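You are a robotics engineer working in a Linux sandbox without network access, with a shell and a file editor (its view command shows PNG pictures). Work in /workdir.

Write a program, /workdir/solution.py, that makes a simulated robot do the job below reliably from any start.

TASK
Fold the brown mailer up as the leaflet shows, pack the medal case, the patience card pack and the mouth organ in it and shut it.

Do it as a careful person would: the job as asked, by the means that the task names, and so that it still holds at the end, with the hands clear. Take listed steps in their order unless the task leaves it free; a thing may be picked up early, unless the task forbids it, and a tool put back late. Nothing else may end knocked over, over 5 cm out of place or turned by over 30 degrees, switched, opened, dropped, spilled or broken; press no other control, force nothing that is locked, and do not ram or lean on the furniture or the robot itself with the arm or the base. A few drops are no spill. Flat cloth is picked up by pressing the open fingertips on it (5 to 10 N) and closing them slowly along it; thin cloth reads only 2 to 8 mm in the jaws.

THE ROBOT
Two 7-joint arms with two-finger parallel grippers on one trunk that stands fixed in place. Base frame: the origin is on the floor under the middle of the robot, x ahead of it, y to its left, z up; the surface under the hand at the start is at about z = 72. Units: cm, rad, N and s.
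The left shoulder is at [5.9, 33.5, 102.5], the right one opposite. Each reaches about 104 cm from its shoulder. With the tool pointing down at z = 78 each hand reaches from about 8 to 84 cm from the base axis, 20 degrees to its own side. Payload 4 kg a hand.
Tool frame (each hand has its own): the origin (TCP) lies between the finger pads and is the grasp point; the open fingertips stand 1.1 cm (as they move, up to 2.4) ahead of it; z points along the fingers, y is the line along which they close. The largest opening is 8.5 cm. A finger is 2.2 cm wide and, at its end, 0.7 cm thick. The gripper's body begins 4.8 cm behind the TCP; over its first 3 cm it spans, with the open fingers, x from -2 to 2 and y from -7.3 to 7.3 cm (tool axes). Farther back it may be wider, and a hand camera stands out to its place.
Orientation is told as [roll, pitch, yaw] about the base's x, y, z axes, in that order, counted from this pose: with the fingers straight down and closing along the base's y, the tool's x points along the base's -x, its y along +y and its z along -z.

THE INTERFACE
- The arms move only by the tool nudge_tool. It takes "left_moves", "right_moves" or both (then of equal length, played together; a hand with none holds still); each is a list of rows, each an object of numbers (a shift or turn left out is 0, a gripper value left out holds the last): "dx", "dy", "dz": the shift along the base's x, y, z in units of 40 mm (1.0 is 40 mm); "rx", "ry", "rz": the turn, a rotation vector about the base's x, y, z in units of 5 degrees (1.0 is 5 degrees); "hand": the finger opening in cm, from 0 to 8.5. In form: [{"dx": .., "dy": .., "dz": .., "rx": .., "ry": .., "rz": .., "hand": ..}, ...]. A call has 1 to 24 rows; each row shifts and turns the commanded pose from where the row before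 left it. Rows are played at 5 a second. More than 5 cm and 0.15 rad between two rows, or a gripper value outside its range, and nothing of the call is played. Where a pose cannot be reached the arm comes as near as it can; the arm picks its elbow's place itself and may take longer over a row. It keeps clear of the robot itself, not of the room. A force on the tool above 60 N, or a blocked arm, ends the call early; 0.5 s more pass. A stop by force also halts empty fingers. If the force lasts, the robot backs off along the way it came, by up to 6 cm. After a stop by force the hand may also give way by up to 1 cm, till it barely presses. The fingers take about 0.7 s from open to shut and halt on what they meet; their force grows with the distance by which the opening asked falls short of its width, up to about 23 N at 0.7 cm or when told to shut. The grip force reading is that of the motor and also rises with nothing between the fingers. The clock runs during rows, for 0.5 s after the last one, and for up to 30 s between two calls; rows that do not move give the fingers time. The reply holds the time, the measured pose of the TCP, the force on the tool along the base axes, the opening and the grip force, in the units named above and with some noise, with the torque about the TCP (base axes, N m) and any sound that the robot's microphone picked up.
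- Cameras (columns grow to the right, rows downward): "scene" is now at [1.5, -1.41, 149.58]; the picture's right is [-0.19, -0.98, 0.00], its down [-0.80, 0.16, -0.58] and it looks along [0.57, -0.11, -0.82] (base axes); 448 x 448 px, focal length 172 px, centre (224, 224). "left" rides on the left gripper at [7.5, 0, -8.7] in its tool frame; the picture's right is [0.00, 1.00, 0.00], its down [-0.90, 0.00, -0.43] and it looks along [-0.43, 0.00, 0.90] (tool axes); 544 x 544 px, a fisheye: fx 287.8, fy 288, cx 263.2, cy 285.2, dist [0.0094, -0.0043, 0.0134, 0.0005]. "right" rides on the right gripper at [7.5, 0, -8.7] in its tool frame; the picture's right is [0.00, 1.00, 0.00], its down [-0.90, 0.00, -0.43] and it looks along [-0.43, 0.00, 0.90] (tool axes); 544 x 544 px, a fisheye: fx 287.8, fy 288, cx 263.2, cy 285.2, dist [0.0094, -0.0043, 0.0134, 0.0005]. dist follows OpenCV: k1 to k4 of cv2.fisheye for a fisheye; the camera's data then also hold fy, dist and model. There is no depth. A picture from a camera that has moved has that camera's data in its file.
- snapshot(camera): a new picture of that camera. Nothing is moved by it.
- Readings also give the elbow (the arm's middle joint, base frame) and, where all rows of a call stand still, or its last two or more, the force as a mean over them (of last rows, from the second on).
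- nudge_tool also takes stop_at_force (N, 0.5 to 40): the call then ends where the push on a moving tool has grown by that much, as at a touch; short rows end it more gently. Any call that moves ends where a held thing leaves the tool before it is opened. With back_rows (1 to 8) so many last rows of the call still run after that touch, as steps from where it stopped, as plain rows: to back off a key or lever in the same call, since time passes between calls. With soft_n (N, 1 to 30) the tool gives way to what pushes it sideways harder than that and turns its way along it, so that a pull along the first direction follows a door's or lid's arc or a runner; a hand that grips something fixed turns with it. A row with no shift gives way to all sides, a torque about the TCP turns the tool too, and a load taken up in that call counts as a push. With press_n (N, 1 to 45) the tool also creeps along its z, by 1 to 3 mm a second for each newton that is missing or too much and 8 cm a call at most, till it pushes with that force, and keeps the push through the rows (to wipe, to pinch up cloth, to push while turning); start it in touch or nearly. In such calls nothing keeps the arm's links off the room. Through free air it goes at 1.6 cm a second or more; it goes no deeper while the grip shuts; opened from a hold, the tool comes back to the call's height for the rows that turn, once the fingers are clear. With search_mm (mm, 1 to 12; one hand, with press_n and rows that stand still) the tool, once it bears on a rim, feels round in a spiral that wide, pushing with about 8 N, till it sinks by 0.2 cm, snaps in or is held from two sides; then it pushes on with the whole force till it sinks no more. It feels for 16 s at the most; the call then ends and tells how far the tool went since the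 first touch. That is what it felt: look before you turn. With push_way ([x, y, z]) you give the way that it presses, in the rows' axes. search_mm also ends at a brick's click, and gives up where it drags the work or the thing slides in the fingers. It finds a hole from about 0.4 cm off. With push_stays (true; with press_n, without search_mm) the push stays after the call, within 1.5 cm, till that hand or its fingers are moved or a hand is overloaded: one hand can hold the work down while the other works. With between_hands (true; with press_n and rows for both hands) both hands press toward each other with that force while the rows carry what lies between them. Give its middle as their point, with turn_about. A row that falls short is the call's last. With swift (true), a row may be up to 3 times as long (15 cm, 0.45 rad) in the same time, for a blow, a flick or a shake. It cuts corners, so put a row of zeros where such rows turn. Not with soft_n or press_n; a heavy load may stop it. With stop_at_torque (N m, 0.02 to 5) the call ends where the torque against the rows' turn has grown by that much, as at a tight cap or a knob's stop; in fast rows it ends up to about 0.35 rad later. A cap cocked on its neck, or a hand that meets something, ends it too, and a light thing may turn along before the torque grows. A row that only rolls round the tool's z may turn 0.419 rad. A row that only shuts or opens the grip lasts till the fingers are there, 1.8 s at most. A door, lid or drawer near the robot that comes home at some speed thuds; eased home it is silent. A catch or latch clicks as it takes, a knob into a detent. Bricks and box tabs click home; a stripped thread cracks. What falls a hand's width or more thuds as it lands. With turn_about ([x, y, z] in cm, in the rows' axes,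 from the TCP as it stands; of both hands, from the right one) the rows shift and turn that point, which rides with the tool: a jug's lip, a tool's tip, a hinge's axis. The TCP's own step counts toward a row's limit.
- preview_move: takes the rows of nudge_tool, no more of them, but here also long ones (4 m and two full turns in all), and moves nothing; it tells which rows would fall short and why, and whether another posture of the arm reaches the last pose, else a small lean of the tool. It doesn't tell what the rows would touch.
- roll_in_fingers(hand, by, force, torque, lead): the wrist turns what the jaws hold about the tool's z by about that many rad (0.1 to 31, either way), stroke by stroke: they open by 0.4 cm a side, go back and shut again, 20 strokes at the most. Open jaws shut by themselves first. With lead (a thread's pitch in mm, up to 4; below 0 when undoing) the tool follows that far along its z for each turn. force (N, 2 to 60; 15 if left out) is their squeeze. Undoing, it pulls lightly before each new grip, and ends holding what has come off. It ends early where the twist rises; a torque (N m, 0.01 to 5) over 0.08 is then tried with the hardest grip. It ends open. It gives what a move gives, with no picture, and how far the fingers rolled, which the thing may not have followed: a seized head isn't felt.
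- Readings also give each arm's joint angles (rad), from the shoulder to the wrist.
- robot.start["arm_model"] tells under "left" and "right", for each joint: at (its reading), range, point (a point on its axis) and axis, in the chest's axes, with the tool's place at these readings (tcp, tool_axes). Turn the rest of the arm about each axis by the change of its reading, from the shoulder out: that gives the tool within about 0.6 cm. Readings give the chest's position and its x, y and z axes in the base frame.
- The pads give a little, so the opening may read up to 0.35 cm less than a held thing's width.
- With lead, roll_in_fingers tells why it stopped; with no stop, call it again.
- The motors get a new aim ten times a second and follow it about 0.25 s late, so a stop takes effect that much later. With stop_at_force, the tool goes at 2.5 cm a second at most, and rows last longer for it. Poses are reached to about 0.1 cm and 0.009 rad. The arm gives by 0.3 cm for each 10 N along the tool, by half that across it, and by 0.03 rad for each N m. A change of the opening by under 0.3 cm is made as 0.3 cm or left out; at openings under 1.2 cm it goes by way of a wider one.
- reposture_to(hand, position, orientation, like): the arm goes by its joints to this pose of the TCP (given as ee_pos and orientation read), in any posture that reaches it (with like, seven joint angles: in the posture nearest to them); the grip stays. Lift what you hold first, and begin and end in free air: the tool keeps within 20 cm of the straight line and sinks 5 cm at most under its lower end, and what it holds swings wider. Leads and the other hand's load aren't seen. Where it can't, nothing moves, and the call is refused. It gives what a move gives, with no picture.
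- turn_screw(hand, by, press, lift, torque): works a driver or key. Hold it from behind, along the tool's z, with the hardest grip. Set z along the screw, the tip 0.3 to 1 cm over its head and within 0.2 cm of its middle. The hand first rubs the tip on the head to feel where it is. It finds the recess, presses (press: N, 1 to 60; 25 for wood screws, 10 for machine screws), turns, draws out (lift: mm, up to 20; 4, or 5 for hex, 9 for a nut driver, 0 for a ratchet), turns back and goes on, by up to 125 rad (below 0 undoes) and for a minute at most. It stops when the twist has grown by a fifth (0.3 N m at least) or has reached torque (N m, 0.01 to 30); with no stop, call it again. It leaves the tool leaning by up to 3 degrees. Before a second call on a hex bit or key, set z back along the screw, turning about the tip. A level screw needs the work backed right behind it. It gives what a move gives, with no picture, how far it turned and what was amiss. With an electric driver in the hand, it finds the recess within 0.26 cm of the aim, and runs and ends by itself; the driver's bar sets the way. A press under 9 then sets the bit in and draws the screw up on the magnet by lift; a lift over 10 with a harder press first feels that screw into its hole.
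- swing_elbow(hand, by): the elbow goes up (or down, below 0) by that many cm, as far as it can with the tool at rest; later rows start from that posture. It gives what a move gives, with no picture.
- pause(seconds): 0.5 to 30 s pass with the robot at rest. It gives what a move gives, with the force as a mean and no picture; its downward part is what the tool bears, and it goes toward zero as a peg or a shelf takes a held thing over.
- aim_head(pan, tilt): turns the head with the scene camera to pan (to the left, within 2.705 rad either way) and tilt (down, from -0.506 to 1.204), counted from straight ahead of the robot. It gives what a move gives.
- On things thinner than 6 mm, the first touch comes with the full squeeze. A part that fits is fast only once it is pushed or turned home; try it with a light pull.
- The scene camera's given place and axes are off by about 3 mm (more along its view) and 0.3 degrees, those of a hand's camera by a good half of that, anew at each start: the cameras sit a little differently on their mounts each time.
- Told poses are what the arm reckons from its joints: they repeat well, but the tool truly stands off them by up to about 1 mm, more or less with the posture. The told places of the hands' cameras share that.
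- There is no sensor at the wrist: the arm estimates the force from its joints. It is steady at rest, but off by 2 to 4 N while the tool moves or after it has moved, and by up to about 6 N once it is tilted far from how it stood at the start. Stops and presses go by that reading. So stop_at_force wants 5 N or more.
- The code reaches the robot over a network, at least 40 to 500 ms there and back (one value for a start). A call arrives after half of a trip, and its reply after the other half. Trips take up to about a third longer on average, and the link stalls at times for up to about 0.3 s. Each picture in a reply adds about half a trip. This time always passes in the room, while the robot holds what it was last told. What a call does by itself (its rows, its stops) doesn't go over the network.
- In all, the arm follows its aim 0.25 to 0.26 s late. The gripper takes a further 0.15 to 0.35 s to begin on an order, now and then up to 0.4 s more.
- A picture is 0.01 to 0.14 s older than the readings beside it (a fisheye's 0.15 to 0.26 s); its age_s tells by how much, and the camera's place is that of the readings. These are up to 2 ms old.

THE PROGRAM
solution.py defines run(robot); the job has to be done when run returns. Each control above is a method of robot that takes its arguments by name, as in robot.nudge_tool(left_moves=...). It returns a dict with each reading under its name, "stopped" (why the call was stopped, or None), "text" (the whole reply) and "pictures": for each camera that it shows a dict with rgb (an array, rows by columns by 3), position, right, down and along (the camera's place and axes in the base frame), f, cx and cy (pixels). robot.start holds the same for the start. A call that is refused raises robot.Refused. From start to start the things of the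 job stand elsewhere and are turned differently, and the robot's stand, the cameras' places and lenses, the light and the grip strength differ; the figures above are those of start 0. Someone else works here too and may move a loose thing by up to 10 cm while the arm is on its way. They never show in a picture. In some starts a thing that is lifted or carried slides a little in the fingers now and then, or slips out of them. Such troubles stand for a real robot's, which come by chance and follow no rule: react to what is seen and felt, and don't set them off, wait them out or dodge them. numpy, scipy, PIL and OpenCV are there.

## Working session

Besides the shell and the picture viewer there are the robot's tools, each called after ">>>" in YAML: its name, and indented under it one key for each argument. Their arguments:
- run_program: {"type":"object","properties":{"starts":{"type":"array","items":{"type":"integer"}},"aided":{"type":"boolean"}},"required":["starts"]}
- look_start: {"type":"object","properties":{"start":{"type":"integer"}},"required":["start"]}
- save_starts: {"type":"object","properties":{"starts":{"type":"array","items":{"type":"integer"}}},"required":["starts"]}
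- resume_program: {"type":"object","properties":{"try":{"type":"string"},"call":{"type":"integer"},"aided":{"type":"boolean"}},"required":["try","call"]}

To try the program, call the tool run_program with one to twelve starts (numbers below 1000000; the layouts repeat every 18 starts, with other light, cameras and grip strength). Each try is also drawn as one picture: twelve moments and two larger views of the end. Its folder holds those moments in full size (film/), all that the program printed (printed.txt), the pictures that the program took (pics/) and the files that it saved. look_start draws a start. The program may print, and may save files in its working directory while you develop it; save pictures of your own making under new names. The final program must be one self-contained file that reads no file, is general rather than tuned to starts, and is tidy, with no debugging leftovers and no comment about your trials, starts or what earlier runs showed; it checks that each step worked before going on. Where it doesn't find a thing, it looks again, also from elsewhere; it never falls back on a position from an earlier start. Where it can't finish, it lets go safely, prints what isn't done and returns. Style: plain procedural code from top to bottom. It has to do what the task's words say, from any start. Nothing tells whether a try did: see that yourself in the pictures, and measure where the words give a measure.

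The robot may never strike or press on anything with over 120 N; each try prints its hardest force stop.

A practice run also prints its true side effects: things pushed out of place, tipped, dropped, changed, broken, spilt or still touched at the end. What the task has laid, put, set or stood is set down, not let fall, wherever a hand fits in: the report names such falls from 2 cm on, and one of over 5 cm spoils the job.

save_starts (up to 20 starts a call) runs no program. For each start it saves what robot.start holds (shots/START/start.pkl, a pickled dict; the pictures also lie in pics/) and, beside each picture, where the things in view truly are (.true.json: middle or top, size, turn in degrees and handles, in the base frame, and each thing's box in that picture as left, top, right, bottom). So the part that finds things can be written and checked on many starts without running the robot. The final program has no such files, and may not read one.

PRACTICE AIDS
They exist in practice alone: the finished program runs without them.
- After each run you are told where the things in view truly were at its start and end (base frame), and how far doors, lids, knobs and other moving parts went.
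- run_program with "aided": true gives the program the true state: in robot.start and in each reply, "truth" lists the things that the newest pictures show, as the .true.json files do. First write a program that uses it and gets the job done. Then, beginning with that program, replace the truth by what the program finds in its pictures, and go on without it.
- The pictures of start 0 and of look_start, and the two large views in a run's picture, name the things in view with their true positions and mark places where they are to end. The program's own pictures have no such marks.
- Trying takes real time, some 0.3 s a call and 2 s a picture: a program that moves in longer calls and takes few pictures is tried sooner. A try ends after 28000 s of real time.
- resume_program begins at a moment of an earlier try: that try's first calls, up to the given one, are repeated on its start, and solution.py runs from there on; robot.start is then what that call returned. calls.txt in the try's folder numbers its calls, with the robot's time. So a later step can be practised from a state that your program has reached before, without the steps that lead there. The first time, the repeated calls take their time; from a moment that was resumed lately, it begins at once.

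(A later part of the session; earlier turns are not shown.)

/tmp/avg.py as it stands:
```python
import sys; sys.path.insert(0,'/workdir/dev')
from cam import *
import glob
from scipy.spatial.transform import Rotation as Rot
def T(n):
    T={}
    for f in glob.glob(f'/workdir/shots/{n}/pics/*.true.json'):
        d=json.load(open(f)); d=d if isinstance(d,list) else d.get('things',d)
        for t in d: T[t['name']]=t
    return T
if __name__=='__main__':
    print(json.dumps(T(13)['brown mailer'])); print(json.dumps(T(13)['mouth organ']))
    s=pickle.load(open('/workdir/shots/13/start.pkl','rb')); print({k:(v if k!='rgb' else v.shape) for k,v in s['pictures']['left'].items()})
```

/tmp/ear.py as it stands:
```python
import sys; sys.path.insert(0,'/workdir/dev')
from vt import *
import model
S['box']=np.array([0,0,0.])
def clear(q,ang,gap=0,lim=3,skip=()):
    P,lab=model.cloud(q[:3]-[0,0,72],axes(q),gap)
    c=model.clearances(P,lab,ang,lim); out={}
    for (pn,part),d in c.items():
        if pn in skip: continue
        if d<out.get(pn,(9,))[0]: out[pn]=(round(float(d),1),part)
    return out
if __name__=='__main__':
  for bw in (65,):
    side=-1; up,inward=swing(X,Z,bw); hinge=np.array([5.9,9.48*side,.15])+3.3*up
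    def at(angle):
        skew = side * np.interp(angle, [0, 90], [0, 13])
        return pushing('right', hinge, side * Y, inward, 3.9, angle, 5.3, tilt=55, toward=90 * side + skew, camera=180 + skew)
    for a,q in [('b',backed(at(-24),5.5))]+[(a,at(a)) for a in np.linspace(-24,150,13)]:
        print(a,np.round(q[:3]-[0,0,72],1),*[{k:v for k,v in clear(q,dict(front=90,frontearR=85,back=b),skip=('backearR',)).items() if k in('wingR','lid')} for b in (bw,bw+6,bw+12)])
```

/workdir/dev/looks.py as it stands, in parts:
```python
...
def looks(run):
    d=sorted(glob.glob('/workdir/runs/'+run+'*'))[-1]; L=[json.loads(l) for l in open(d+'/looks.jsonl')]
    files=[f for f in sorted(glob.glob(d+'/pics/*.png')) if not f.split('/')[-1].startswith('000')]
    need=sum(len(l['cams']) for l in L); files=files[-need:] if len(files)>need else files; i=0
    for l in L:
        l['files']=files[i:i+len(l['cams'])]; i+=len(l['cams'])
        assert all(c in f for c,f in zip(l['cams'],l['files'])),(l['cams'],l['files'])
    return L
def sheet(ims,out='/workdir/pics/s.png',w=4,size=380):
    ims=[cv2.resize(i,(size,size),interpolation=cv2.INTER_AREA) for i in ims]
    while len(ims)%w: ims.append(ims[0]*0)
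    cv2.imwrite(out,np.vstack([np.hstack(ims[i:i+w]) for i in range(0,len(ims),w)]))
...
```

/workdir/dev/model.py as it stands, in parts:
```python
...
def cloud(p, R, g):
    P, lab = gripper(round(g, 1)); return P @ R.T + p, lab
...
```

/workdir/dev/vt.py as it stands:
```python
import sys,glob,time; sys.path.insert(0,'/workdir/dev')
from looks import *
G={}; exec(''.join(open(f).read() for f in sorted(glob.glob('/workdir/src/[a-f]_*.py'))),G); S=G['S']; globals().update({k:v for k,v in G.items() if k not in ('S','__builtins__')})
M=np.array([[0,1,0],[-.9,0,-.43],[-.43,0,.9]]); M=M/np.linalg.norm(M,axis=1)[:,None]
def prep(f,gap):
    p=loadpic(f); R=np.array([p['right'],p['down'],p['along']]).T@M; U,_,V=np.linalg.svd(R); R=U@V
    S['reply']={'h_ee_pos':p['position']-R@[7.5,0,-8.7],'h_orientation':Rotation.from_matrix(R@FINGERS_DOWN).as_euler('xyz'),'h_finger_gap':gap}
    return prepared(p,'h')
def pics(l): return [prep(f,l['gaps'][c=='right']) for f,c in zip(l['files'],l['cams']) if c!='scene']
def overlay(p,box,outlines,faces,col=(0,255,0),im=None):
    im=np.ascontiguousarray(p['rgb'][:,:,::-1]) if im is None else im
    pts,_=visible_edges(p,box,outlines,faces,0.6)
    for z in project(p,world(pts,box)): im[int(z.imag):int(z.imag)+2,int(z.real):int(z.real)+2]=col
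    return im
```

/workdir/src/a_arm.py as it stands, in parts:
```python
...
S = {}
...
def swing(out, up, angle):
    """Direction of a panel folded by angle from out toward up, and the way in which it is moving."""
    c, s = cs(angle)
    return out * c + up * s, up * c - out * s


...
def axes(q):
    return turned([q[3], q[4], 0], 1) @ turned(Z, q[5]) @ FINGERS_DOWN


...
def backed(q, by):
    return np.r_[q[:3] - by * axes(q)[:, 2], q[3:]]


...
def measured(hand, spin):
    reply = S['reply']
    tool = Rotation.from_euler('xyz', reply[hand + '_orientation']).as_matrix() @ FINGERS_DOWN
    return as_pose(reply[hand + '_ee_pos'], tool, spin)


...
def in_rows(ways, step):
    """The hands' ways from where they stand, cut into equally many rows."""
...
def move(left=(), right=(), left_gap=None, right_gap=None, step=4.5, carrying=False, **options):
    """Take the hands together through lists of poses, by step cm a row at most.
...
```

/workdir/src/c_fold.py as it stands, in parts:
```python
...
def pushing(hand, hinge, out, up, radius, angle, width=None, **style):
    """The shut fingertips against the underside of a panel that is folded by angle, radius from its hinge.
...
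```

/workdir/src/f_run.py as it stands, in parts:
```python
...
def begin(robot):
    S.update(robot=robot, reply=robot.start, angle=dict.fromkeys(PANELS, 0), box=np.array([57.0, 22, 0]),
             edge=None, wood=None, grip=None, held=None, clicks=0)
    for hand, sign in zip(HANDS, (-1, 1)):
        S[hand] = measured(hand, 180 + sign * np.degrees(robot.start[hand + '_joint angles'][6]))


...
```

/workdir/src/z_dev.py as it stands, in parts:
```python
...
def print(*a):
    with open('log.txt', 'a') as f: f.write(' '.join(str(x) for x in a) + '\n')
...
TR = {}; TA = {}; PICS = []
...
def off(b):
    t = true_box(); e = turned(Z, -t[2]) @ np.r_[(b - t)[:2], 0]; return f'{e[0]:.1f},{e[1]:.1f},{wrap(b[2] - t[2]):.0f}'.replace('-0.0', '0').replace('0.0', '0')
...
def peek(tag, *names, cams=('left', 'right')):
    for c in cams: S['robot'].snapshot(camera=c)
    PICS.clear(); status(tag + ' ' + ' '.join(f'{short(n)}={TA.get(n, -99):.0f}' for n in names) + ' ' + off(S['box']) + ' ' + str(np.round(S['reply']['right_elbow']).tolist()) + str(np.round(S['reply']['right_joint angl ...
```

```bash
cd /workdir; python3 - <<'E'
import sys; sys.path.insert(0,'dev')
from looks import *
for r,a,b in (('049_start1',6,21),('049_start0',6,12)):
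  L=looks(r); print(r)
  for k,l in list(enumerate(L))[a:b]: print('  ',k,l['tag'],l['time'],np.round(l['box'],1),*[f"{''.join(w[0] for w in n.split()).upper()}={v:.0f}" for n,v in sorted(l['angle'].items()) if n.startswith('left') or n in('lid','flap','back wall')])
E
grep -h "LFE\|LBE" runs/049*/log.txt; python3 dev/dry3.py 12 | sed -n '/fold_ear ..back., 1/,/fold_ear ..front., -1/p' | cut -c1-200;  grep -n "" runs/049_start1/calls.txt | sed -n 58,75p
```

```text
049_start1
   6 fold_ear 167.2 [ 57.4  27.  135. ] BW=68 F=2 LBE=-0 LFE=84 LIW=0 LOW=0 LWT=1 LW=0 L=1
   7 fold_ear 184.6 [ 57.5  27.1 136. ] BW=72 F=2 LBE=10 LFE=84 LIW=1 LOW=-2 LWT=1 LW=-1 L=0
   8 attempt 221.5 [ 57.5  27.2 136. ] BW=72 F=-0 LBE=10 LFE=84 LIW=1 LOW=-2 LWT=1 LW=-1 L=0
   9 take_front_wall 249.0 [ 57.5  27.2 136. ] BW=72 F=-0 LBE=10 LFE=84 LIW=1 LOW=0 LWT=1 LW=-1 L=0
   10 fold_ear 269.0 [ 57.4  27.  135. ] BW=64 F=-0 LBE=81 LFE=84 LIW=1 LOW=0 LWT=1 LW=-1 L=0
   11 fold_ear 298.5 [ 54.1  27.9 312. ] BW=64 F=-0 LBE=81 LFE=84 LIW=1 LOW=0 LWT=1 LW=-1 L=-0
   12 fold_ear 313.8 [ 54.3  27.9 312. ] BW=60 F=-0 LBE=81 LFE=84 LIW=1 LOW=0 LWT=1 LW=-1 L=-0
   13 fold_side_wall 326.6 [ 54.2  28.3 312. ] BW=88 F=0 LBE=81 LFE=84 LIW=1 LOW=0 LWT=1 LW=-1 L=1
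   14 fold_side_wall 348.8 [ 54.1  28.5 312. ] BW=87 F=1 LBE=81 LFE=84 LIW=1 LOW=0 LWT=1 LW=-1 L=2
   15 take_front_wall 374.4 [ 54.1  28.5 312. ] BW=88 F=1 LBE=81 LFE=84 LIW=1 LOW=0 LWT=1 LW=-1 L=1
   16 fold_side_wall 387.9 [ 53.8  28.  135. ] BW=88 F=1 LBE=81 LFE=84 LIW=1 LOW=0 LWT=1 LW=-1 L=1
   17 attempt 436.0 [ 53.8  27.9 135. ] BW=88 F=1 LBE=81 LFE=84 LIW=109 LOW=0 LWT=69 LW=-1 L=1
   18 take_front_wall 458.1 [ 53.8  27.9 135. ] BW=88 F=1 LBE=81 LFE=84 LIW=109 LOW=0 LWT=69 LW=-1 L=1
   19 fold_side_wall 465.6 [ 53.8  28.2 135. ] BW=88 F=1 LBE=81 LFE=90 LIW=109 LOW=0 LWT=69 LW=-1 L=0
   20 attempt 541.8 [ 55.3  29.5 135. ] BW=88 F=1 LBE=85 LFE=87 LIW=64 LOW=0 LWT=54 LW=-1 L=0
049_start0
   6 fold_ear 158.5 [ 57.7  26.9 135. ] BW=68 F=2 LBE=-0 LFE=85 LIW=0 LOW=0 LWT=1 LW=0 L=1
   7 fold_ear 173.4 [ 58.4  27.7 135. ] BW=72 F=2 LBE=14 LFE=85 LIW=1 LOW=-2 LWT=1 LW=0 L=0
   8 attempt 215.0 [ 58.4  27.7 135. ] BW=72 F=0 LBE=14 LFE=85 LIW=1 LOW=-2 LWT=1 LW=0 L=0
   9 take_front_wall 241.3 [ 58.4  27.7 135. ] BW=72 F=0 LBE=14 LFE=85 LIW=1 LOW=0 LWT=1 LW=0 L=0
   10 fold_ear 263.2 [ 57.6  26.9 135. ] BW=63 F=0 LBE=82 LFE=85 LIW=1 LOW=0 LWT=1 LW=0 L=-0
   11 fold_ear 292.2 [ 54.8  28.  312. ] BW=64 F=0 LBE=82 LFE=85 LIW=1 LOW=0 LWT=1 LW=0 L=-0
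  [fold_ear] 158s [57.7, 26.9, 135.0] was 0.1,-0.1,0 saw 0.1,-0.4,1 m .22 BW=68>68 LFE=85>78 
  [fold_ear] 173s [58.4, 27.7, 135.0] was 0,1.0,0 saw -0.2,-0.6,-0 m .22 BW=72>70 LBE=14>13 
  [attempt] 215s [58.4, 27.7, 135.0] was -0.2,-0.6,-0 saw -0.9,0,-1 m .15 .15 BW=72>70 LBE=14>8 
  [fold_ear] 263s [57.6, 26.9, 135.0] was 0,-0.1,0 saw -0.1,0,-1 m .25 BW=63>63 LBE=82>87 
  [fold_ear] 167s [57.4, 27.0, 135.0] was 0.1,0.1,0 saw -0.2,-0.2,1 m .26 BW=68>69 LFE=84>85 
  [fold_ear] 185s [57.5, 27.1, 136.0] was 0.1,0.2,-1 saw -0.1,-0.2,0 m .24 BW=72>74 LBE=10>8 
  [attempt] 222s [57.5, 27.2, 136.0] was -0.1,0,-0 saw 0.2,0.1,-1 m .18 .18 BW=72>74 LBE=10>15 
  [fold_ear] 269s [57.4, 27.0, 135.0] was 0.1,0.1,0 saw -0.1,-0.1,1 m .25 BW=64>64 LBE=81>82 
  [fold_ear] 165s [57.4, 27.1, 135.0] was 0,0.1,0 saw 0.1,0.1,0 m .21 BW=67>69 LFE=85>85 
  [fold_ear] 182s [57.4, 27.1, 135.0] was 0,0.1,0 saw 0.4,-0.5,1 m .21 BW=64>68 LBE=82>89 
  [fold_ear] 178s [57.2, 26.9, 135.0] was 0,-0.1,0 saw -0.3,-0.1,-0 m .19 BW=69>69 LFE=86>85 
  [fold_ear] 193s [57.2, 26.9, 135.0] was 0,-0.1,0 saw -0.2,0.3,-1 m .22 BW=62>66 LBE=83>84 
  [fold_ear] 179s [57.9, 27.1, 135.0] was 0,0.1,0 saw 0,0.1,0 m .22 BW=69>69 LFE=85>87 
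  [fold_ear] 197s [58.0, 27.1, 135.0] was 0.1,0.2,0 saw 0,0.1,-0 m .24 BW=63>62 LBE=83>84 
  [fold_ear] 186s [57.6, 27.0, 135.0] was 0.1,0.1,0 saw 0.1,-0.2,0 m .19 BW=69>71 LFE=86>85 
  [fold_ear] 203s [57.5, 27.1, 135.0] was -0.1,0.1,0 saw 0,0.1,1 m .23 BW=65>67 LBE=83>83 
-- fold_ear ['back', 1]
-- slide [(90,), 17.5, 27, 135]
-- take_front_wall [90]
 30 t=91 n=1 l:57-57  
 31 t=93 n=6 r:36-43 l:front/pad=-0.0@5 l:front/finger=0.55@5 
 32 t=96 n=12 r:41-47 l:front/pad=-0.0@11 l:front/finger=0.55@11 r:backearL/finger=-0.0@3 r:backearL/pad=-0.0@3 
 33 t=102 n=6 r:29-45 l:front/pad=-0.0@5 l:front/finger=0.55@5 
-- fold_ear ['front', -1]
58:58 173.8 s nudge_tool
59:59 176.9 s nudge_tool
60:60 181.5 s pause
61:61 183.5 s nudge_tool
62:62 184.6 s pause
63:63 184.8 s snapshot
64:64 185.0 s snapshot
65:65 192.5 s nudge_tool
66:66 193.9 s nudge_tool
67:67 197.3 s nudge_tool
68:68 201.2 s nudge_tool
69:69 207.1 s reposture_to
70:70 210.1 s nudge_tool
71:71 215.9 s reposture_to
72:72 220.3 s nudge_tool
73:73 221.5 s pause
74:74 221.6 s snapshot
75:75 221.9 s snapshot
```

```bash
cd /workdir; cat > /tmp/ear4.py <<'E'
from ear import *
side=1; bw=68; S['box']=np.array([0,0,0.])
def mk(end,bw,rollr=(32,52)):
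    up,inward=swing(end*X,Z,bw); hinge=np.array([5.9*end,9.48*side,.15])+3.3*up
    def at(angle):
        skew = side * (end > 0) * np.interp(angle, [0, 90], [0, 13]); roll = side * (end > 0) * np.interp(angle, [-24, 20], rollr)
        return pushing('right', hinge, side * Y, inward, 3.9, angle, 5.3, tilt=55, toward=90 * side + skew, camera=180 + skew - roll)
    return at
if __name__=='__main__':
  for rr in ((0,0),(32,52)):
    f=mk(-1,90); at=mk(1,bw,rr); S['right']=backed(f(80),7)
    path=in_rows({'right':[backed(at(-24),5.5),at(-24)]},4.5)['right']; S['right']=path[-1]
    path+=in_rows({'right':[at(a) for a in np.linspace(-24,150,13)[1:4]]},4.5)['right'][1:]
    print(rr)
    for a,b in zip(path,path[1:]):
      for q in ((a+b)/2,b):
        P,lab=model.cloud(q[:3]-[0,0,72],axes(q),0)
        print('  ',np.round(q[:3]-[0,0,72],1),{k:(v[0],str(v[1])) for k,v in clear(q,dict(front=90,frontearL=85,back=bw),lim=2).items()},'low',round(P[:,2].min(),1),lab[P[:,2].argmin()])
E
cd /tmp; python3 ear4.py; cd /workdir; python3 dev/looks.py 049_start1 6 7 8 17
```

```text
(0, 0)
   [-1.5 18.6  8. ] {} low 5.8 finger
   [ 0.2 18.8  7.7] {} low 5.5 finger
   [ 1.9 19.   7.3] {} low 5.2 finger
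   [ 3.6 19.1  7. ] {} low 4.9 finger
   [ 5.3 19.3  6.7] {} low 4.6 finger
   [ 7.  19.5  6.4] {} low 4.3 finger
   [ 8.7 19.7  6.1] {} low 4.0 finger
   [10.4 19.8  5.8] {} low 3.6 finger
   [10.4 18.7  5. ] {} low 2.9 finger
   [10.4 17.6  4.2] {'backearL': (1.5, 'finger')} low 2.1 finger
   [10.4 16.5  3.4] {'backearL': (1.5, 'finger')} low 1.3 finger
   [10.4 15.3  2.6] {'backearL': (1.2, 'pivot'), 'wingL': (1.5, 'elbow')} low 0.5 finger
   [ 9.8 15.6  2.7] {'backearL': (1.1, 'finger'), 'wingL': (1.7, 'elbow')} low 0.6 finger
   [ 9.2 15.9  2.8] {'backearL': (0.6, 'finger'), 'wingL': (2.0, 'elbow')} low 0.7 finger
   [ 8.6 16.   3.1] {'backearL': (-0.0, 'finger'), 'wingL': (2.0, 'elbow'), 'outerL': (1.7, 'finger')} low 1.0 finger
   [ 7.9 16.   3.3] {'backearL': (-0.0, 'pad'), 'outerL': (1.3, 'finger'), 'innerL': (1.8, 'elbow')} low 1.2 finger
   [ 7.5 15.8  3.9] {'backearL': (-0.0, 'finger'), 'wingL': (2.0, 'elbow'), 'outerL': (1.6, 'finger')} low 1.8 finger
   [ 7.  15.6  4.5] {'backearL': (-0.0, 'finger')} low 2.3 finger
(32, 52)
   [-1.5 18.6  8. ] {} low 5.8 finger
   [ 0.3 18.7  7.7] {} low 5.5 finger
   [ 2.  18.9  7.5] {} low 5.2 finger
   [ 3.7 19.   7.2] {} low 4.9 finger
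   [ 5.4 19.2  6.9] {} low 4.5 finger
   [ 7.1 19.3  6.6] {} low 4.2 finger
   [ 8.8 19.5  6.4] {} low 3.9 finger
   [10.6 19.6  6.1] {} low 3.6 finger
   [10.6 18.5  5.3] {} low 2.9 finger
   [10.6 17.4  4.5] {'backearL': (1.5, 'finger')} low 2.1 finger
   [10.6 16.2  3.7] {'backearL': (1.4, 'finger')} low 1.3 finger
   [10.6 15.1  2.9] {'backearL': (0.9, 'pivot'), 'wingL': (1.6, 'elbow')} low 0.5 finger
   [10.  15.3  3.2] {'backearL': (0.9, 'finger')} low 0.8 finger
   [ 9.4 15.4  3.5] {'backearL': (0.3, 'finger')} low 1.1 finger
   [ 8.7 15.5  3.8] {'backearL': (-0.0, 'finger')} low 1.4 finger
   [ 8.1 15.5  4.1] {'backearL': (-0.0, 'finger')} low 1.7 finger
   [ 7.7 15.2  4.8] {'backearL': (-0.0, 'finger')} low 2.3 pad
   [ 7.2 15.   5.4] {'backearL': (-0.0, 'finger')} low 2.9 pad
```

View /workdir/pics/s.png

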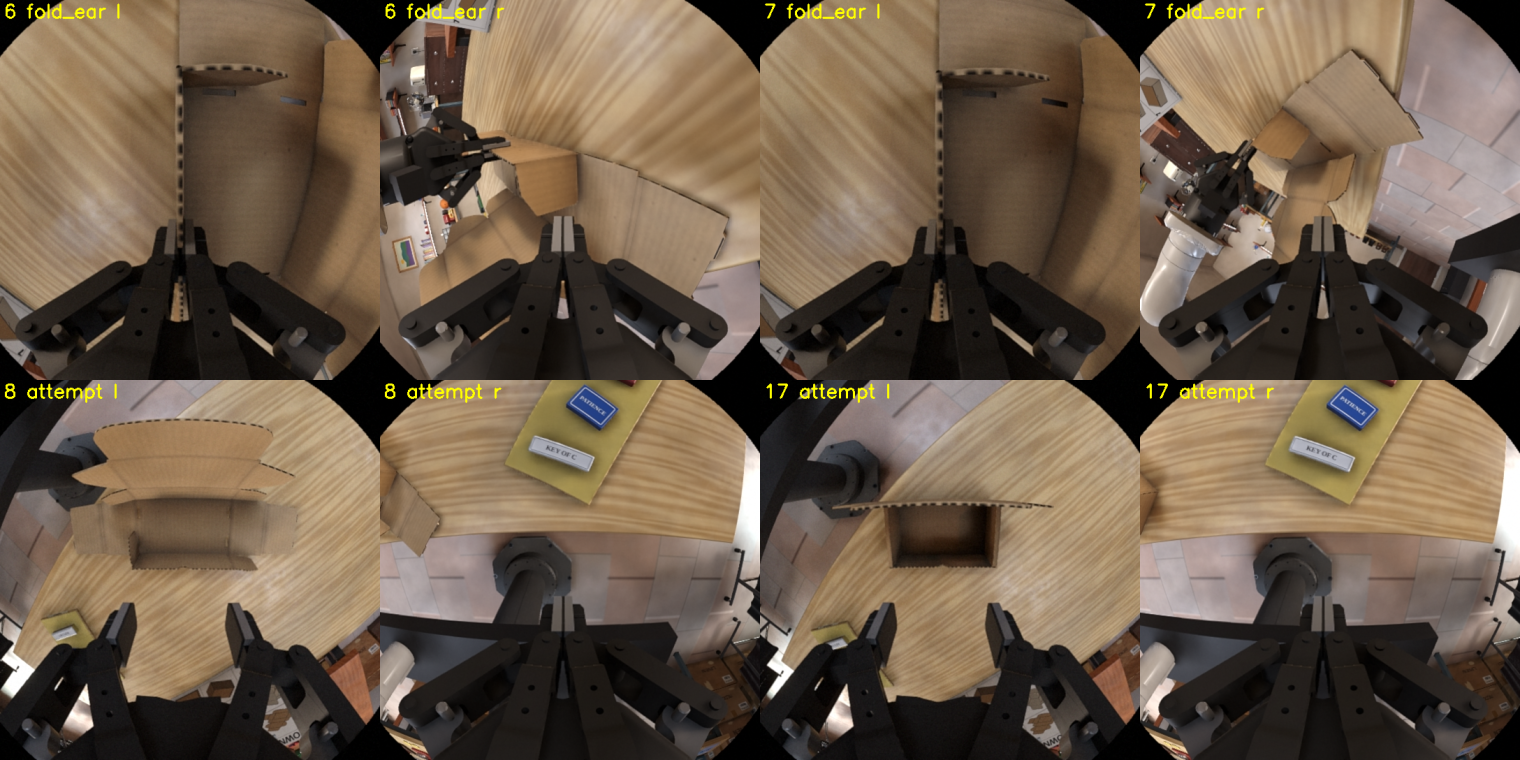

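```bash
cd /workdir; tail -1 runs/049_start1/log.txt; python3 - <<'E'
s=open('/workdir/src/z_dev.py').read()
s=s.replace("""' ' + off(S['box']) + ' ' + str(np.round(S['reply']['right_elbow']).tolist())""","""' ' + off(S['box']) + f" z{TR['brown mailer']['centre'][2]} tilt{TR['brown mailer']['tilt']}" """)
open('/workdir/src/z_dev.py','w').write(s)
E
E1=$(tail -1 runs/049_start1/log.txt | cut -d' ' -f2)
./mk <<E
begin(robot); S['edge']=$E1; S['box']=np.array([S['edge']+17.5,27,135.]); S['angle'].update({'front wall':90,'back wall':69,'left front ear':85}); S['grip']=(90,)
S['right']=measured('right',180); S['left']=measured('left',170)
side=1; end=1; up, inward = swing(X, Z, 69); hinge = np.array([5.9, 9.48 * side, 0.15]) + 3.3 * up
def at(angle):
    skew = side * (end > 0) * np.interp(angle, [0, 90], [0, 13])
    roll = side * (end > 0) * np.interp(angle, [-24, 20], [32, 52])
    return pushing('right', hinge, side * Y, inward, 3.9, angle, 5.3, tilt=55, toward=90 * side + skew, camera=180 + skew - roll)
N=('back wall','left wing','left back ear','left outer wall','front wall')
move(right=[backed(at(-24), 5.5), at(-24)], right_gap=0); peek('appr',*N)
A=np.linspace(-24,150,13)[1:]
for i in range(0,10,2):
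    move(right=[at(a) for a in A[i:i+2]]); peek(f'{A[i+1]:.0f}',*N)
E
```

```text
edge 39.80000000000017 cpu 103
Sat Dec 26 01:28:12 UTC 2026
```

>>> resume_program:
  try: "049_start1"
  call: 57
  aided: true

```text
start 1: the program ran to its end; ended at 183 s after 18 calls; force stops 0; side effects: post box front is still touched; post box left back ear is still touched; post box flap is still touched; post box left dust is still touched; picture: runs/050_start1/film.png
truly, at the start (base frame, cm): brown mailer middle [60.1, 22.2, 72.1], turned -80.0 degrees; medal case middle [70.7, -26.1, 74.0], turned -113.0 degrees; brown mailer inside top [60.5, 22.2, 72.3], turned -80.0 degrees; patience card pack middle [61.6, -22.4, 74.0], turned -127.0 degrees; mouth organ middle [53.4, -17.6, 74.1], turned -111.0 degrees; brown mailer front wall middle [50.7, 20.5, 72.1], turned to 0.0 degrees (shut 90.0, open 0.0); yellow job board middle [61.8, -21.9, 72.6], turned -117.0 degrees; brown mailer left front ear middle [48.7, 32.5, 72.1], turned to -0.0 degrees (shut 90.0, open 0.0); brown mailer right front ear middle [52.9, 8.6, 72.1], turned to -0.0 degrees (shut 90.0, open 0.0); brown mailer left outer wall middle [57.7, 35.5, 72.1], turned to -0.0 degrees (shut 90.0, open 0.0); brown mailer right outer wall middle [62.4, 8.9, 72.1], turned to -0.0 degrees (shut 90.0, open 0.0); brown mailer left wall top middle [57.0, 39.4, 72.1], turned to 0.0 degrees (shut 90.0, open 0.0); brown mailer back wall middle [69.5, 23.9, 72.1], turned to -0.0 degrees (shut 90.0, open 0.0); brown mailer right wall top middle [63.1, 5.0, 72.1], turned to 0.0 degrees (shut 90.0, open 0.0); brown mailer left inner wall middle [56.3, 43.3, 72.1], turned to 0.0 degrees (shut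 90.0, open 0.0); brown mailer left back ear middle [67.2, 35.8, 72.1], turned to 0.0 degrees (shut 90.0, open 0.0)
truly, at the end (base frame, cm): brown mailer middle [58.5, 27.1, 72.4], turned 45.0 degrees; medal case middle [70.7, -26.1, 74.0], turned -113.0 degrees; brown mailer inside top [58.2, 27.4, 72.6], turned 45.0 degrees; patience card pack middle [61.6, -22.4, 74.0], turned -127.0 degrees; mouth organ middle [53.4, -17.6, 74.1], turned -111.0 degrees; brown mailer left back ear middle [47.4, 21.4, 75.8], turned to 20.6 degrees (shut 90.0, open 0.0); brown mailer front wall middle [62.6, 23.1, 76.0], turned to 92.5 degrees (shut 90.0, open 0.0); brown mailer left outer wall middle [49.0, 17.5, 72.4], turned to -5.8 degrees (shut 90.0, open 0.0); brown mailer left lid wing middle [49.2, 20.7, 85.2], turned to -1.6 degrees (shut 90.0, open 0.0); brown mailer left front ear middle [53.9, 18.0, 76.1], turned to 84.3 degrees (shut 90.0, open 0.0); brown mailer left wall top middle [46.2, 14.7, 72.1], turned to 4.2 degrees (shut 90.0, open 0.0); brown mailer lid middle [57.3, 28.8, 84.9], turned to -4.0 degrees (shut 90.0, open 0.0); brown mailer back wall middle [55.2, 30.5, 75.9], turned to 109.1 degrees (shut 90.0, open 0.0); brown mailer left inner wall middle [43.5, 11.9, 72.1], turned to 0.1 degrees (shut 90.0, open 0.0); brown mailer right front ear middle [71.5, 31.4, 75.6], turned to -9.7 degrees (shut 90.0, open 0.0); brown mailer right lid wing middle [65.3, 36.9, 84.5], turned to 0.3 degrees (shut 90.0, open 0.0)
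truly, parts that move: brown mailer front wall turns from 90 (shut) to 0 (open) degrees: 0 at the start, 0 to 145.7 on the way, 92.5 at the end; brown mailer left front ear turns from 90 (shut) to 0 (open) degrees: -0 at the start, -24.9 to 146.2 on the way, 84.3 at the end; brown mailer right front ear turns from 90 (shut) to 0 (open) degrees: -0 at the start, -24.9 to -0 on the way, -9.7 at the end; brown mailer left outer wall turns from 90 (shut) to 0 (open) degrees: -0 at the start, -5.8 to -0 on the way, -5.8 at the end; brown mailer right outer wall turns from 90 (shut) to 0 (open) degrees: -0 at the start, -0 to 0.3 on the way, 0.1 at the end; brown mailer left wall top turns from 90 (shut) to 0 (open) degrees: 0 at the start, 0 to 4.2 on the way, 4.2 at the end; brown mailer back wall turns from 90 (shut) to 0 (open) degrees: -0 at the start, -0 to 134.3 on the way, 109.1 at the end; brown mailer right wall top turns from 90 (shut) to 0 (open) degrees: 0 at the start, 0 to 0 on the way, 0 at the end
```

```bash
cd /workdir; ./lg 1; python3 - <<'E'
import sys; sys.path.insert(0,'dev')
from looks import *
fs=sorted(glob.glob(sorted(glob.glob('runs/*'))[-1]+'/pics/*right.png'))[-6:]
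sheet([cv2.imread(f) for f in fs],w=3,size=420)
E
```

```text
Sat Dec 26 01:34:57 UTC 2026
runs/050_start1 75 182.5 s snapshot
appr BW=68 LW=0 LBE=-0 LOW=0 FW=90 0.1,0.1,0 z72.2 tilt0[0.8,1.2,-0.6,1.9,-0.6,-1.1,-1.5] t=174 |l e[0,0,0] F[2,0,3] g0.3 |r e[0,0.1,0.2] F[0,2,1] g0
5 BW=70 LW=0 LBE=6 LOW=0 FW=90 0.1,0.1,-1 z72.2 tilt0[0.7,1.2,-0.6,2.0,-0.5,-1.1,-1.7] t=176 |l e[0,0,0] F[-1,0,4] g0.3 |r e[0,0,0] F[0,4,1] g0
34 BW=88 LW=0 LBE=12 LOW=0 FW=92 0.1,0.1,-1 z72.4 tilt2[0.6,1.1,-0.7,2.0,-0.4,-1.0,-1.7] t=178 |l e[0,0,0] F[0,-1,4] g0.3 |r e[-0.1,0.1,0] F[-2,3,1] g0
63 BW=106 LW=0 LBE=20 LOW=-4 FW=91 0.3,0.1,-1 z72.3 tilt1[0.5,1.1,-0.7,2.0,-0.3,-0.9,-1.7] t=179 |l e[0.3,0.1,0.2] F[5,-1,5] g0.3 |r e[-0.7,0.4,0.4] F[-8,3,7] g0
92 BW=108 LW=0 LBE=21 LOW=-5 FW=92 0.6,0.6,-1 z72.4 tilt1[0.4,1.1,-0.7,1.9,-0.2,-0.7,-1.7] t=181 |l e[0.8,0.3,0.2] F[15,2,4] g0.3 |r e[-1.5,0.3,0.1] F[-19,0,7] g0
121 BW=109 LW=-2 LBE=21 LOW=-6 FW=92 0.8,0.9,0 z72.4 tilt2[0.4,1.2,-0.7,1.9,-0.2,-0.7,-1.7] t=182 |l e[1.0,0.3,0.3] F[20,1,2] g0.3 |r e[-2.0,0.3,0] F[-22,-1,6] g0
edge 39.80000000000017 cpu 1
```

View /workdir/pics/s.png

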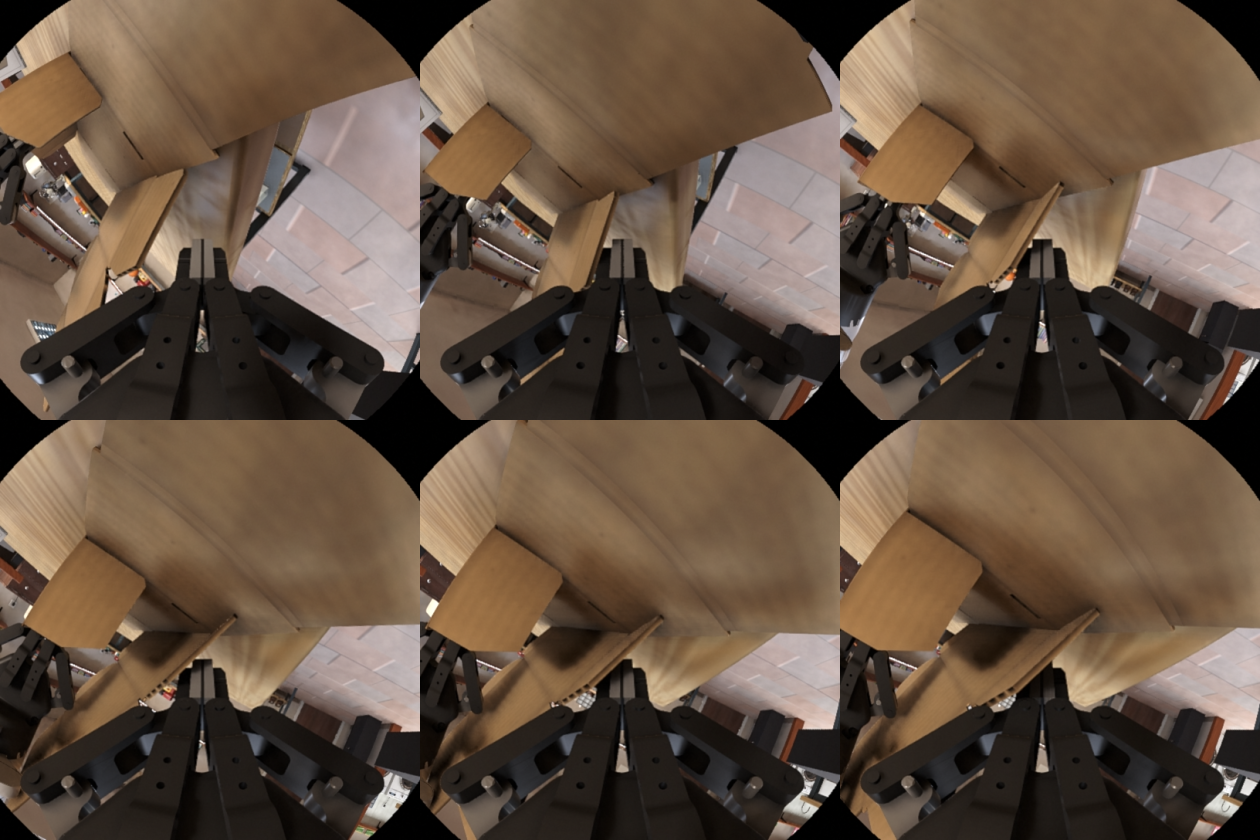

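```bash
cd /workdir; wc -l src/*.py; cat src/c_fold.py
```

```text
  193 src/a_arm.py
  325 src/b_see.py
  288 src/c_fold.py
  146 src/d_pack.py
  102 src/e_shut.py
   80 src/f_run.py
   70 src/z_dev.py
 1204 total

# ---------------------------------------------------------------- getting the flat blank to the table's edge

CENTROID, GYRATION = 6.1, 14.5
NOTCHES = ((6.55, 15.45, range(185, 256, 10)), (24.1, 9.3, range(195, 256, 10)))
RIGHT_CORNERS = np.array([(-12.8, -14.8, 0), (-5.3, -24.7, 0), (5.3, -24.7, 0), (21.4, -15, 0), (31.2, -7, 0)])


def front_bearing(box):
    """The bearing, in the mailer's frame, from which the right hand can reach under the front wall."""
    return np.interp(box[1], [18, 32], [222, 238]) - box[2]


def misfit(box):
    """Under 1 where the front wall sticks out over the edge and both hands can get at it."""
    x, y, yaw = box
    return np.linalg.norm([(x - S['edge'] - 8.3) / 1.4, max(0, abs(y - 26) - 6) / 7,
                           max(0, yaw - 30) / 12, max(0, front_bearing(box) - 222) / 8])


def right_end(box):
    return box[1] + (RIGHT_CORNERS @ turned(Z, box[2])[1]).min()


def shove_path(notch, bearing):
    """Where the blank slides to, cm by cm, when it is pushed steadily at the notch."""
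    force = np.r_[cs(bearing), 0]
    spin = np.degrees(np.cross(notch - CENTROID * X, force)[2]) / GYRATION**2
    middle, yaw, path = world(CENTROID * X), S['box'][2], [S['box']]
    for _ in range(18):
        middle = middle + turned(Z, yaw + spin / 2) @ force
        yaw += spin
        path.append(np.r_[(middle - CENTROID * turned(Z, yaw)[:, 0])[:2], yaw])
    return path


def plan_shove():
    """The notch and the path that bring the blank nearest to its place and keep it off the things on the right."""
    limit = min(right_end(S['box']), 8)
    options = []
    for side in (1, -1):
        for x, y, bearings in NOTCHES:
            notch = np.array([x, y * side, 0])
            for bearing in bearings:
                path = shove_path(notch, bearing * side)
                swept = np.maximum.accumulate([max(0, limit - right_end(box)) for box in path])
                options += [(misfit(box) + 0.7 * swept[i] + 0.01 * abs(box[2] - path[0][2]), notch, path[:i + 1])
                            for i, box in enumerate(path) if i]
    return min(options, key=lambda option: option[0])[1:]


def shove():
    """Push the blank once with the shut left fingertips in a notch of its outline."""
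    notch, path = plan_shove()
    side = np.sign(notch[1])

    def pin(box, out, z):
        return pose('left', notch + [out, out * side, z], 35, 180 + 40 * side, 40 * side, way=-Z, box=box)

    move(left=[pin(path[0], 1.1, 8), pin(path[0], 1.1, 1.5)], left_gap=0)
    move(left=[pin(path[0], 1.1, -0.15)] + [pin(box, 0, -0.15) for box in path], step=1.2)
    S['box'] = path[-1]
    move(left=[pin(path[-1], 0.5, 0.5), pin(path[-1], 0.5, 4)])
    survey()


def bring_to_edge():
    for _ in range(8):
        if misfit(S['box']) < 1:
            return
        shove()
    raise Stuck("the blank could not be brought to the table's edge")


# ---------------------------------------------------------------- folding the box

def pushing(hand, hinge, out, up, radius, angle, width=None, **style):
    """The shut fingertips against the underside of a panel that is folded by angle, radius from its hinge.
    Where the fingers would cut the panel's free edge, width from the hinge, they lie on that edge instead."""
    along, way = swing(out, up, angle)
    q = pose(hand, hinge + radius * along - 0.15 * way, way=way, **style)
    ahead = turned(Z, -S['box'][2]) @ axes(q)[:, 2]
    if width and ahead @ way < 0:
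        q = pose(hand, hinge + width * along - 0.15 * way + (width - radius) * ahead, way=way, **style)
    return q


def fold_front_wall():
    if S['angle']['front wall'] > 60:
        return
    bring_to_edge()
    y, toward = np.clip(S['box'][2], -5, 5), front_bearing(S['box'])

    def at(angle):
        return pushing('right', np.array([-5.9, y, 0.15]), -X, Z, 5.8, angle, 7.3,
                       tilt=57, toward=toward, camera=toward - 180)

    hold = pose('left', [4.6, 0, -0.8], 12, 0, 0, 6, way=-Z)
    start = backed(at(-10), 4)
    move([shifted(hold, z=8), shifted(hold, z=2)], [shifted(start, z=9), start], 6, 0)
    move(left=[hold], step=0.7)
    move(right=[at(angle) for angle in [*range(-10, 131, 10), *range(132, 159, 2)]])
    wait(4)
    move(right=[at(140), at(120), at(100), at(75), backed(at(75), 13)])
    move(left=[raised(hold, 12), raised(front_grip(270), 27)])
    check_crease('front wall', 85, 60)


def front_grip(camera, y=0, tilt=0, box=None):
    return pose('left', [-5.9, y, 4.3], tilt, camera, camera, box=box)


def pinch(hand, what):
    move_hand(hand, gap=0)
    require(0.15 < opening(hand) < 0.8, f'the {what} is not between the fingers')


def let_go(hand):
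    S['grip'] = None
    move_hand(hand, gap=4)
    move_hand(hand, [backed(S[hand], 6.5)])


def take_front_wall(*grip):
    """Pinch the front wall with the left hand, which stands it upright and gives a handle on the mailer."""
    if S['grip'] == grip:
        return
    above = backed(front_grip(*grip), 6.5)
    if np.linalg.norm(S['left'][:2] - above[:2]) > 3:
        move(left=[raised(S['left'], 29), raised(above, 29)], left_gap=5.5)
        look()
    move(left=[backed(front_grip(*grip), 6.5), front_grip(*grip)], left_gap=5.5)
    pinch('left', 'front wall')
    S['grip'], S['angle']['front wall'] = grip, 90


def slide(grip, x, y, yaw):
    """Slide the mailer by its front wall to a place whose x counts from the table's edge. It turns the way that
    the wrist allows, and makes wide turns farther left, clear of the things on the right."""
    take_front_wall(*grip)
    start, end = S['box'], np.array([S['edge'] + x, y, yaw])
    turn = front_grip(*grip, box=end)[5] - S['left'][5]
    end[2] = start[2] + turn
    stops = [start, end]
    if abs(turn) > 60:
        stops[1:1] = [np.array([S['edge'] + 17, 33, start[2] + share * turn]) for share in (0.18, 0.75)]
    way = [S['left']]
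    for a, b in zip(stops, stops[1:]):
        for box in np.linspace(a, b, int(abs(b[2] - a[2]) / 20) + 2)[1:]:
            q = front_grip(*grip, box=box)
            way.append(np.r_[q[:5], wrap(q[5], way[-1][5])])
    move(left=way[1:], step=3)
    S['box'] = np.array([S['edge'] + x, y, yaw])
    require(opening('left') > 0.15, 'the front wall has slipped from the fingers')


def fold_back_wall():
    def at(angle):
        return pushing('left', np.array([5.9, 5.0, 0.15]), X, Z, 23.3, angle, 25.3, tilt=50, toward=0, camera=180)

    if S['angle']['back wall'] > 50:
        return
    slide((270,), 17.5, 27, 135)
    let_go('left')
    look('front wall')
    hold = pose('right', [-1, 16.4, -0.8], 48, 90, 270, 6, way=-Z)
    start = backed(at(-4), 4.5)
    move([shifted(start, z=12), start], [shifted(hold, z=11), shifted(hold, z=2)], 0, 6)
    move(right=[hold], step=0.7)
    move(left=[at(angle) for angle in np.linspace(-4, 141, 21)])
    wait(4)
    move(left=[at(angle) for angle in np.linspace(131, 70, 7)] + [backed(at(70), 5)])
    move(right=[shifted(hold, z=7), backed(shifted(hold, z=7), 7)])
    move(left=[raised(S['left'], 29), raised(front_grip(90), 29)], left_gap=5.5)
    check_crease('back wall', 72, 50)


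SIDE_PLACE = {1: (14, 28, 135), -1: (14.5, 28, 312)}


def fold_ear(wall, side):
    """Push an ear in. At the back wall, which rises meanwhile, the hand is rolled so as to pass under the lid's wing."""
    slide((90,), *((17.5, 27, 135) if side > 0 else SIDE_PLACE[side]))
    end = 1 if wall == 'back' else -1
    up, inward = swing(end * X, Z, S['angle'][wall + ' wall'])
    hinge = np.array([5.9 * end, 9.48 * side, 0.15]) + 3.3 * up

    def at(angle):
        skew = side * (end > 0) * np.interp(angle, [0, 90], [0, 13])
        roll = side * (end > 0) * np.interp(angle, [-24, 20], [32, 52])
        return pushing('right', hinge, side * Y, inward, 3.9, angle, 5.3,
                       tilt=55, toward=90 * side + skew, camera=180 + skew - roll)

    first = -24 if end > 0 else -42
    move(right=[backed(at(first), 5.5), at(first)], right_gap=0)
    move(right=[at(angle) for angle in np.linspace(first, 150, 13)[1:]])
    wait(4)
    move(right=[at(120), at(90), backed(at(80), 7)] + [backed(at(80), 16)] * (end > 0 and side > 0))
    check_crease(sided(wall + ' ear', side), 85, 62, 'back wall')


def take_flap():
    """Stand the back wall upright by holding the tuck flap with the left hand."""
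    def at(angle, radius, tilt):
        return pose('left', np.array([5.9, 3, 0.15]) + radius * swing(X, Z, angle)[0], tilt, 90, 90)

    let_go('left')
    start = at(S['angle']['back wall'], 21.5, 0)
    move(left=[raised(S['left'], 29), shifted(start, z=5.5), start], left_gap=8.5)
    move(left=[at((S['angle']['back wall'] + 90) / 2, 22.3, 6), at(90, 22.3, 12)], left_gap=4)
    pinch('left', 'flap')
    S['grip'], S['angle']['back wall'] = 'flap', 89.5


def roll_side_wall(side):
    """Raise the outer wall and roll the inner one over the ears with one finger of the open right hand."""
    out, gap = side * Y, 6.0

    def finger(tip, tilt, way):
        q = pose('right', tip, tilt, 90 * side, 180, gap)
        inner = swing(-out, Z, tilt)[0]
        return shifted(q, *(-inner * (gap / 2 + 0.35 + 0.35 * np.clip(12 * inner @ way, -1, 1))))

    def lifting(angle, tilt=55):
        along, way = swing(out, Z, angle)
        return finger(9.82 * out + 0.15 * Z + np.interp(angle, [0, 30], [13.8, 12.6]) * along - 0.15 * way, tilt, way)

    def rolling(angle):
        along, way = swing(Z, -out, angle)
        y, radius, tilt = (np.interp(angle, [0, 90, 160], values)
                           for values in ((9.8, 9.2, 9.2), (5.3, 4.8, 4.8), (55, 25, 0)))
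        return finger(y * out + 7.45 * Z + radius * along - 0.15 * way, tilt, way)

    move(right=[shifted(lifting(-8, 42), 0, 2.5 * side, 9), shifted(lifting(-8, 52), y=2.5 * side), lifting(-8)],
         right_gap=gap)
    move(right=[lifting(angle) for angle in range(0, 91, 10)])
    move(right=[rolling(angle) for angle in [*range(15, 151, 15), 160]], step=1.5)
    move(right=[pose('right', 9.2 * out + 0.75 * Z, gap=2.0)], right_gap=5, step=1.5)


def lock_side_wall(side):
    """Squeeze the double wall together and press on its top, so that its tabs click into their slots."""
    def at(z):
        return pose('right', [0, 9.45 * side, z], gap=1.0)

    move(right_gap=0)
    move(right=[at(0)], step=0.3)
    thickness = opening('right')
    move(right_gap=3)
    move(right=[at(9.5)])
    move(right_gap=0)
    move(right=[at(z) for z in (8.3, 7.9, 7.5, 7.1, 6.7, 6.7, 10)])
    move(right=[pose('right', [-1, 11 * side, 19], 15, 90 * side)])
    require(thickness < 1.3 and S['clicks'] > 0, 'a side wall has not clicked home')


def leave_mailer(hand, spin, height=20):
    """Take the hand from the mailer to its own side."""
    aside = np.array([40, 48 if hand == 'left' else -18, TABLE + max(height, 26), 0, 0, S[hand][5]])
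    move_hand(hand, [raised(S[hand], height), aside])
    park(hand, spin, (*aside[:2], TABLE + 26))


def fold_side_wall(side):
    slide((270, -3, 10) if side > 0 else (90,), *SIDE_PLACE[side])
    if side < 0:
        take_flap()
    look()
    if S['angle'][sided('inner wall', side)] < 75:
        S['clicks'] = 0
        roll_side_wall(side)
    lock_side_wall(side)
    for panel, angle in (('front ear', 90), ('back ear', 90), ('outer wall', 90), ('wall top', 81), ('inner wall', 99)):
        S['angle'][sided(panel, side)] = angle
    check_crease(sided('outer wall', side), 90, 68)
    leave_mailer('right', 135 if side < 0 else 180)
    if side < 0:
        let_go('left')


def stand_for_packing():
    """Stand the mailer near the table's edge with its front to the robot, unless it stands so already."""
    if distance(S['box'], (S['edge'] + 9, 20, 0)) > 2.5:
        slide((270, -3, 10), 9, 20, 0)
        let_go('left')
        move(left=[raised(S['left'], 24)])
        look()
        leave_mailer('left', 180)
```

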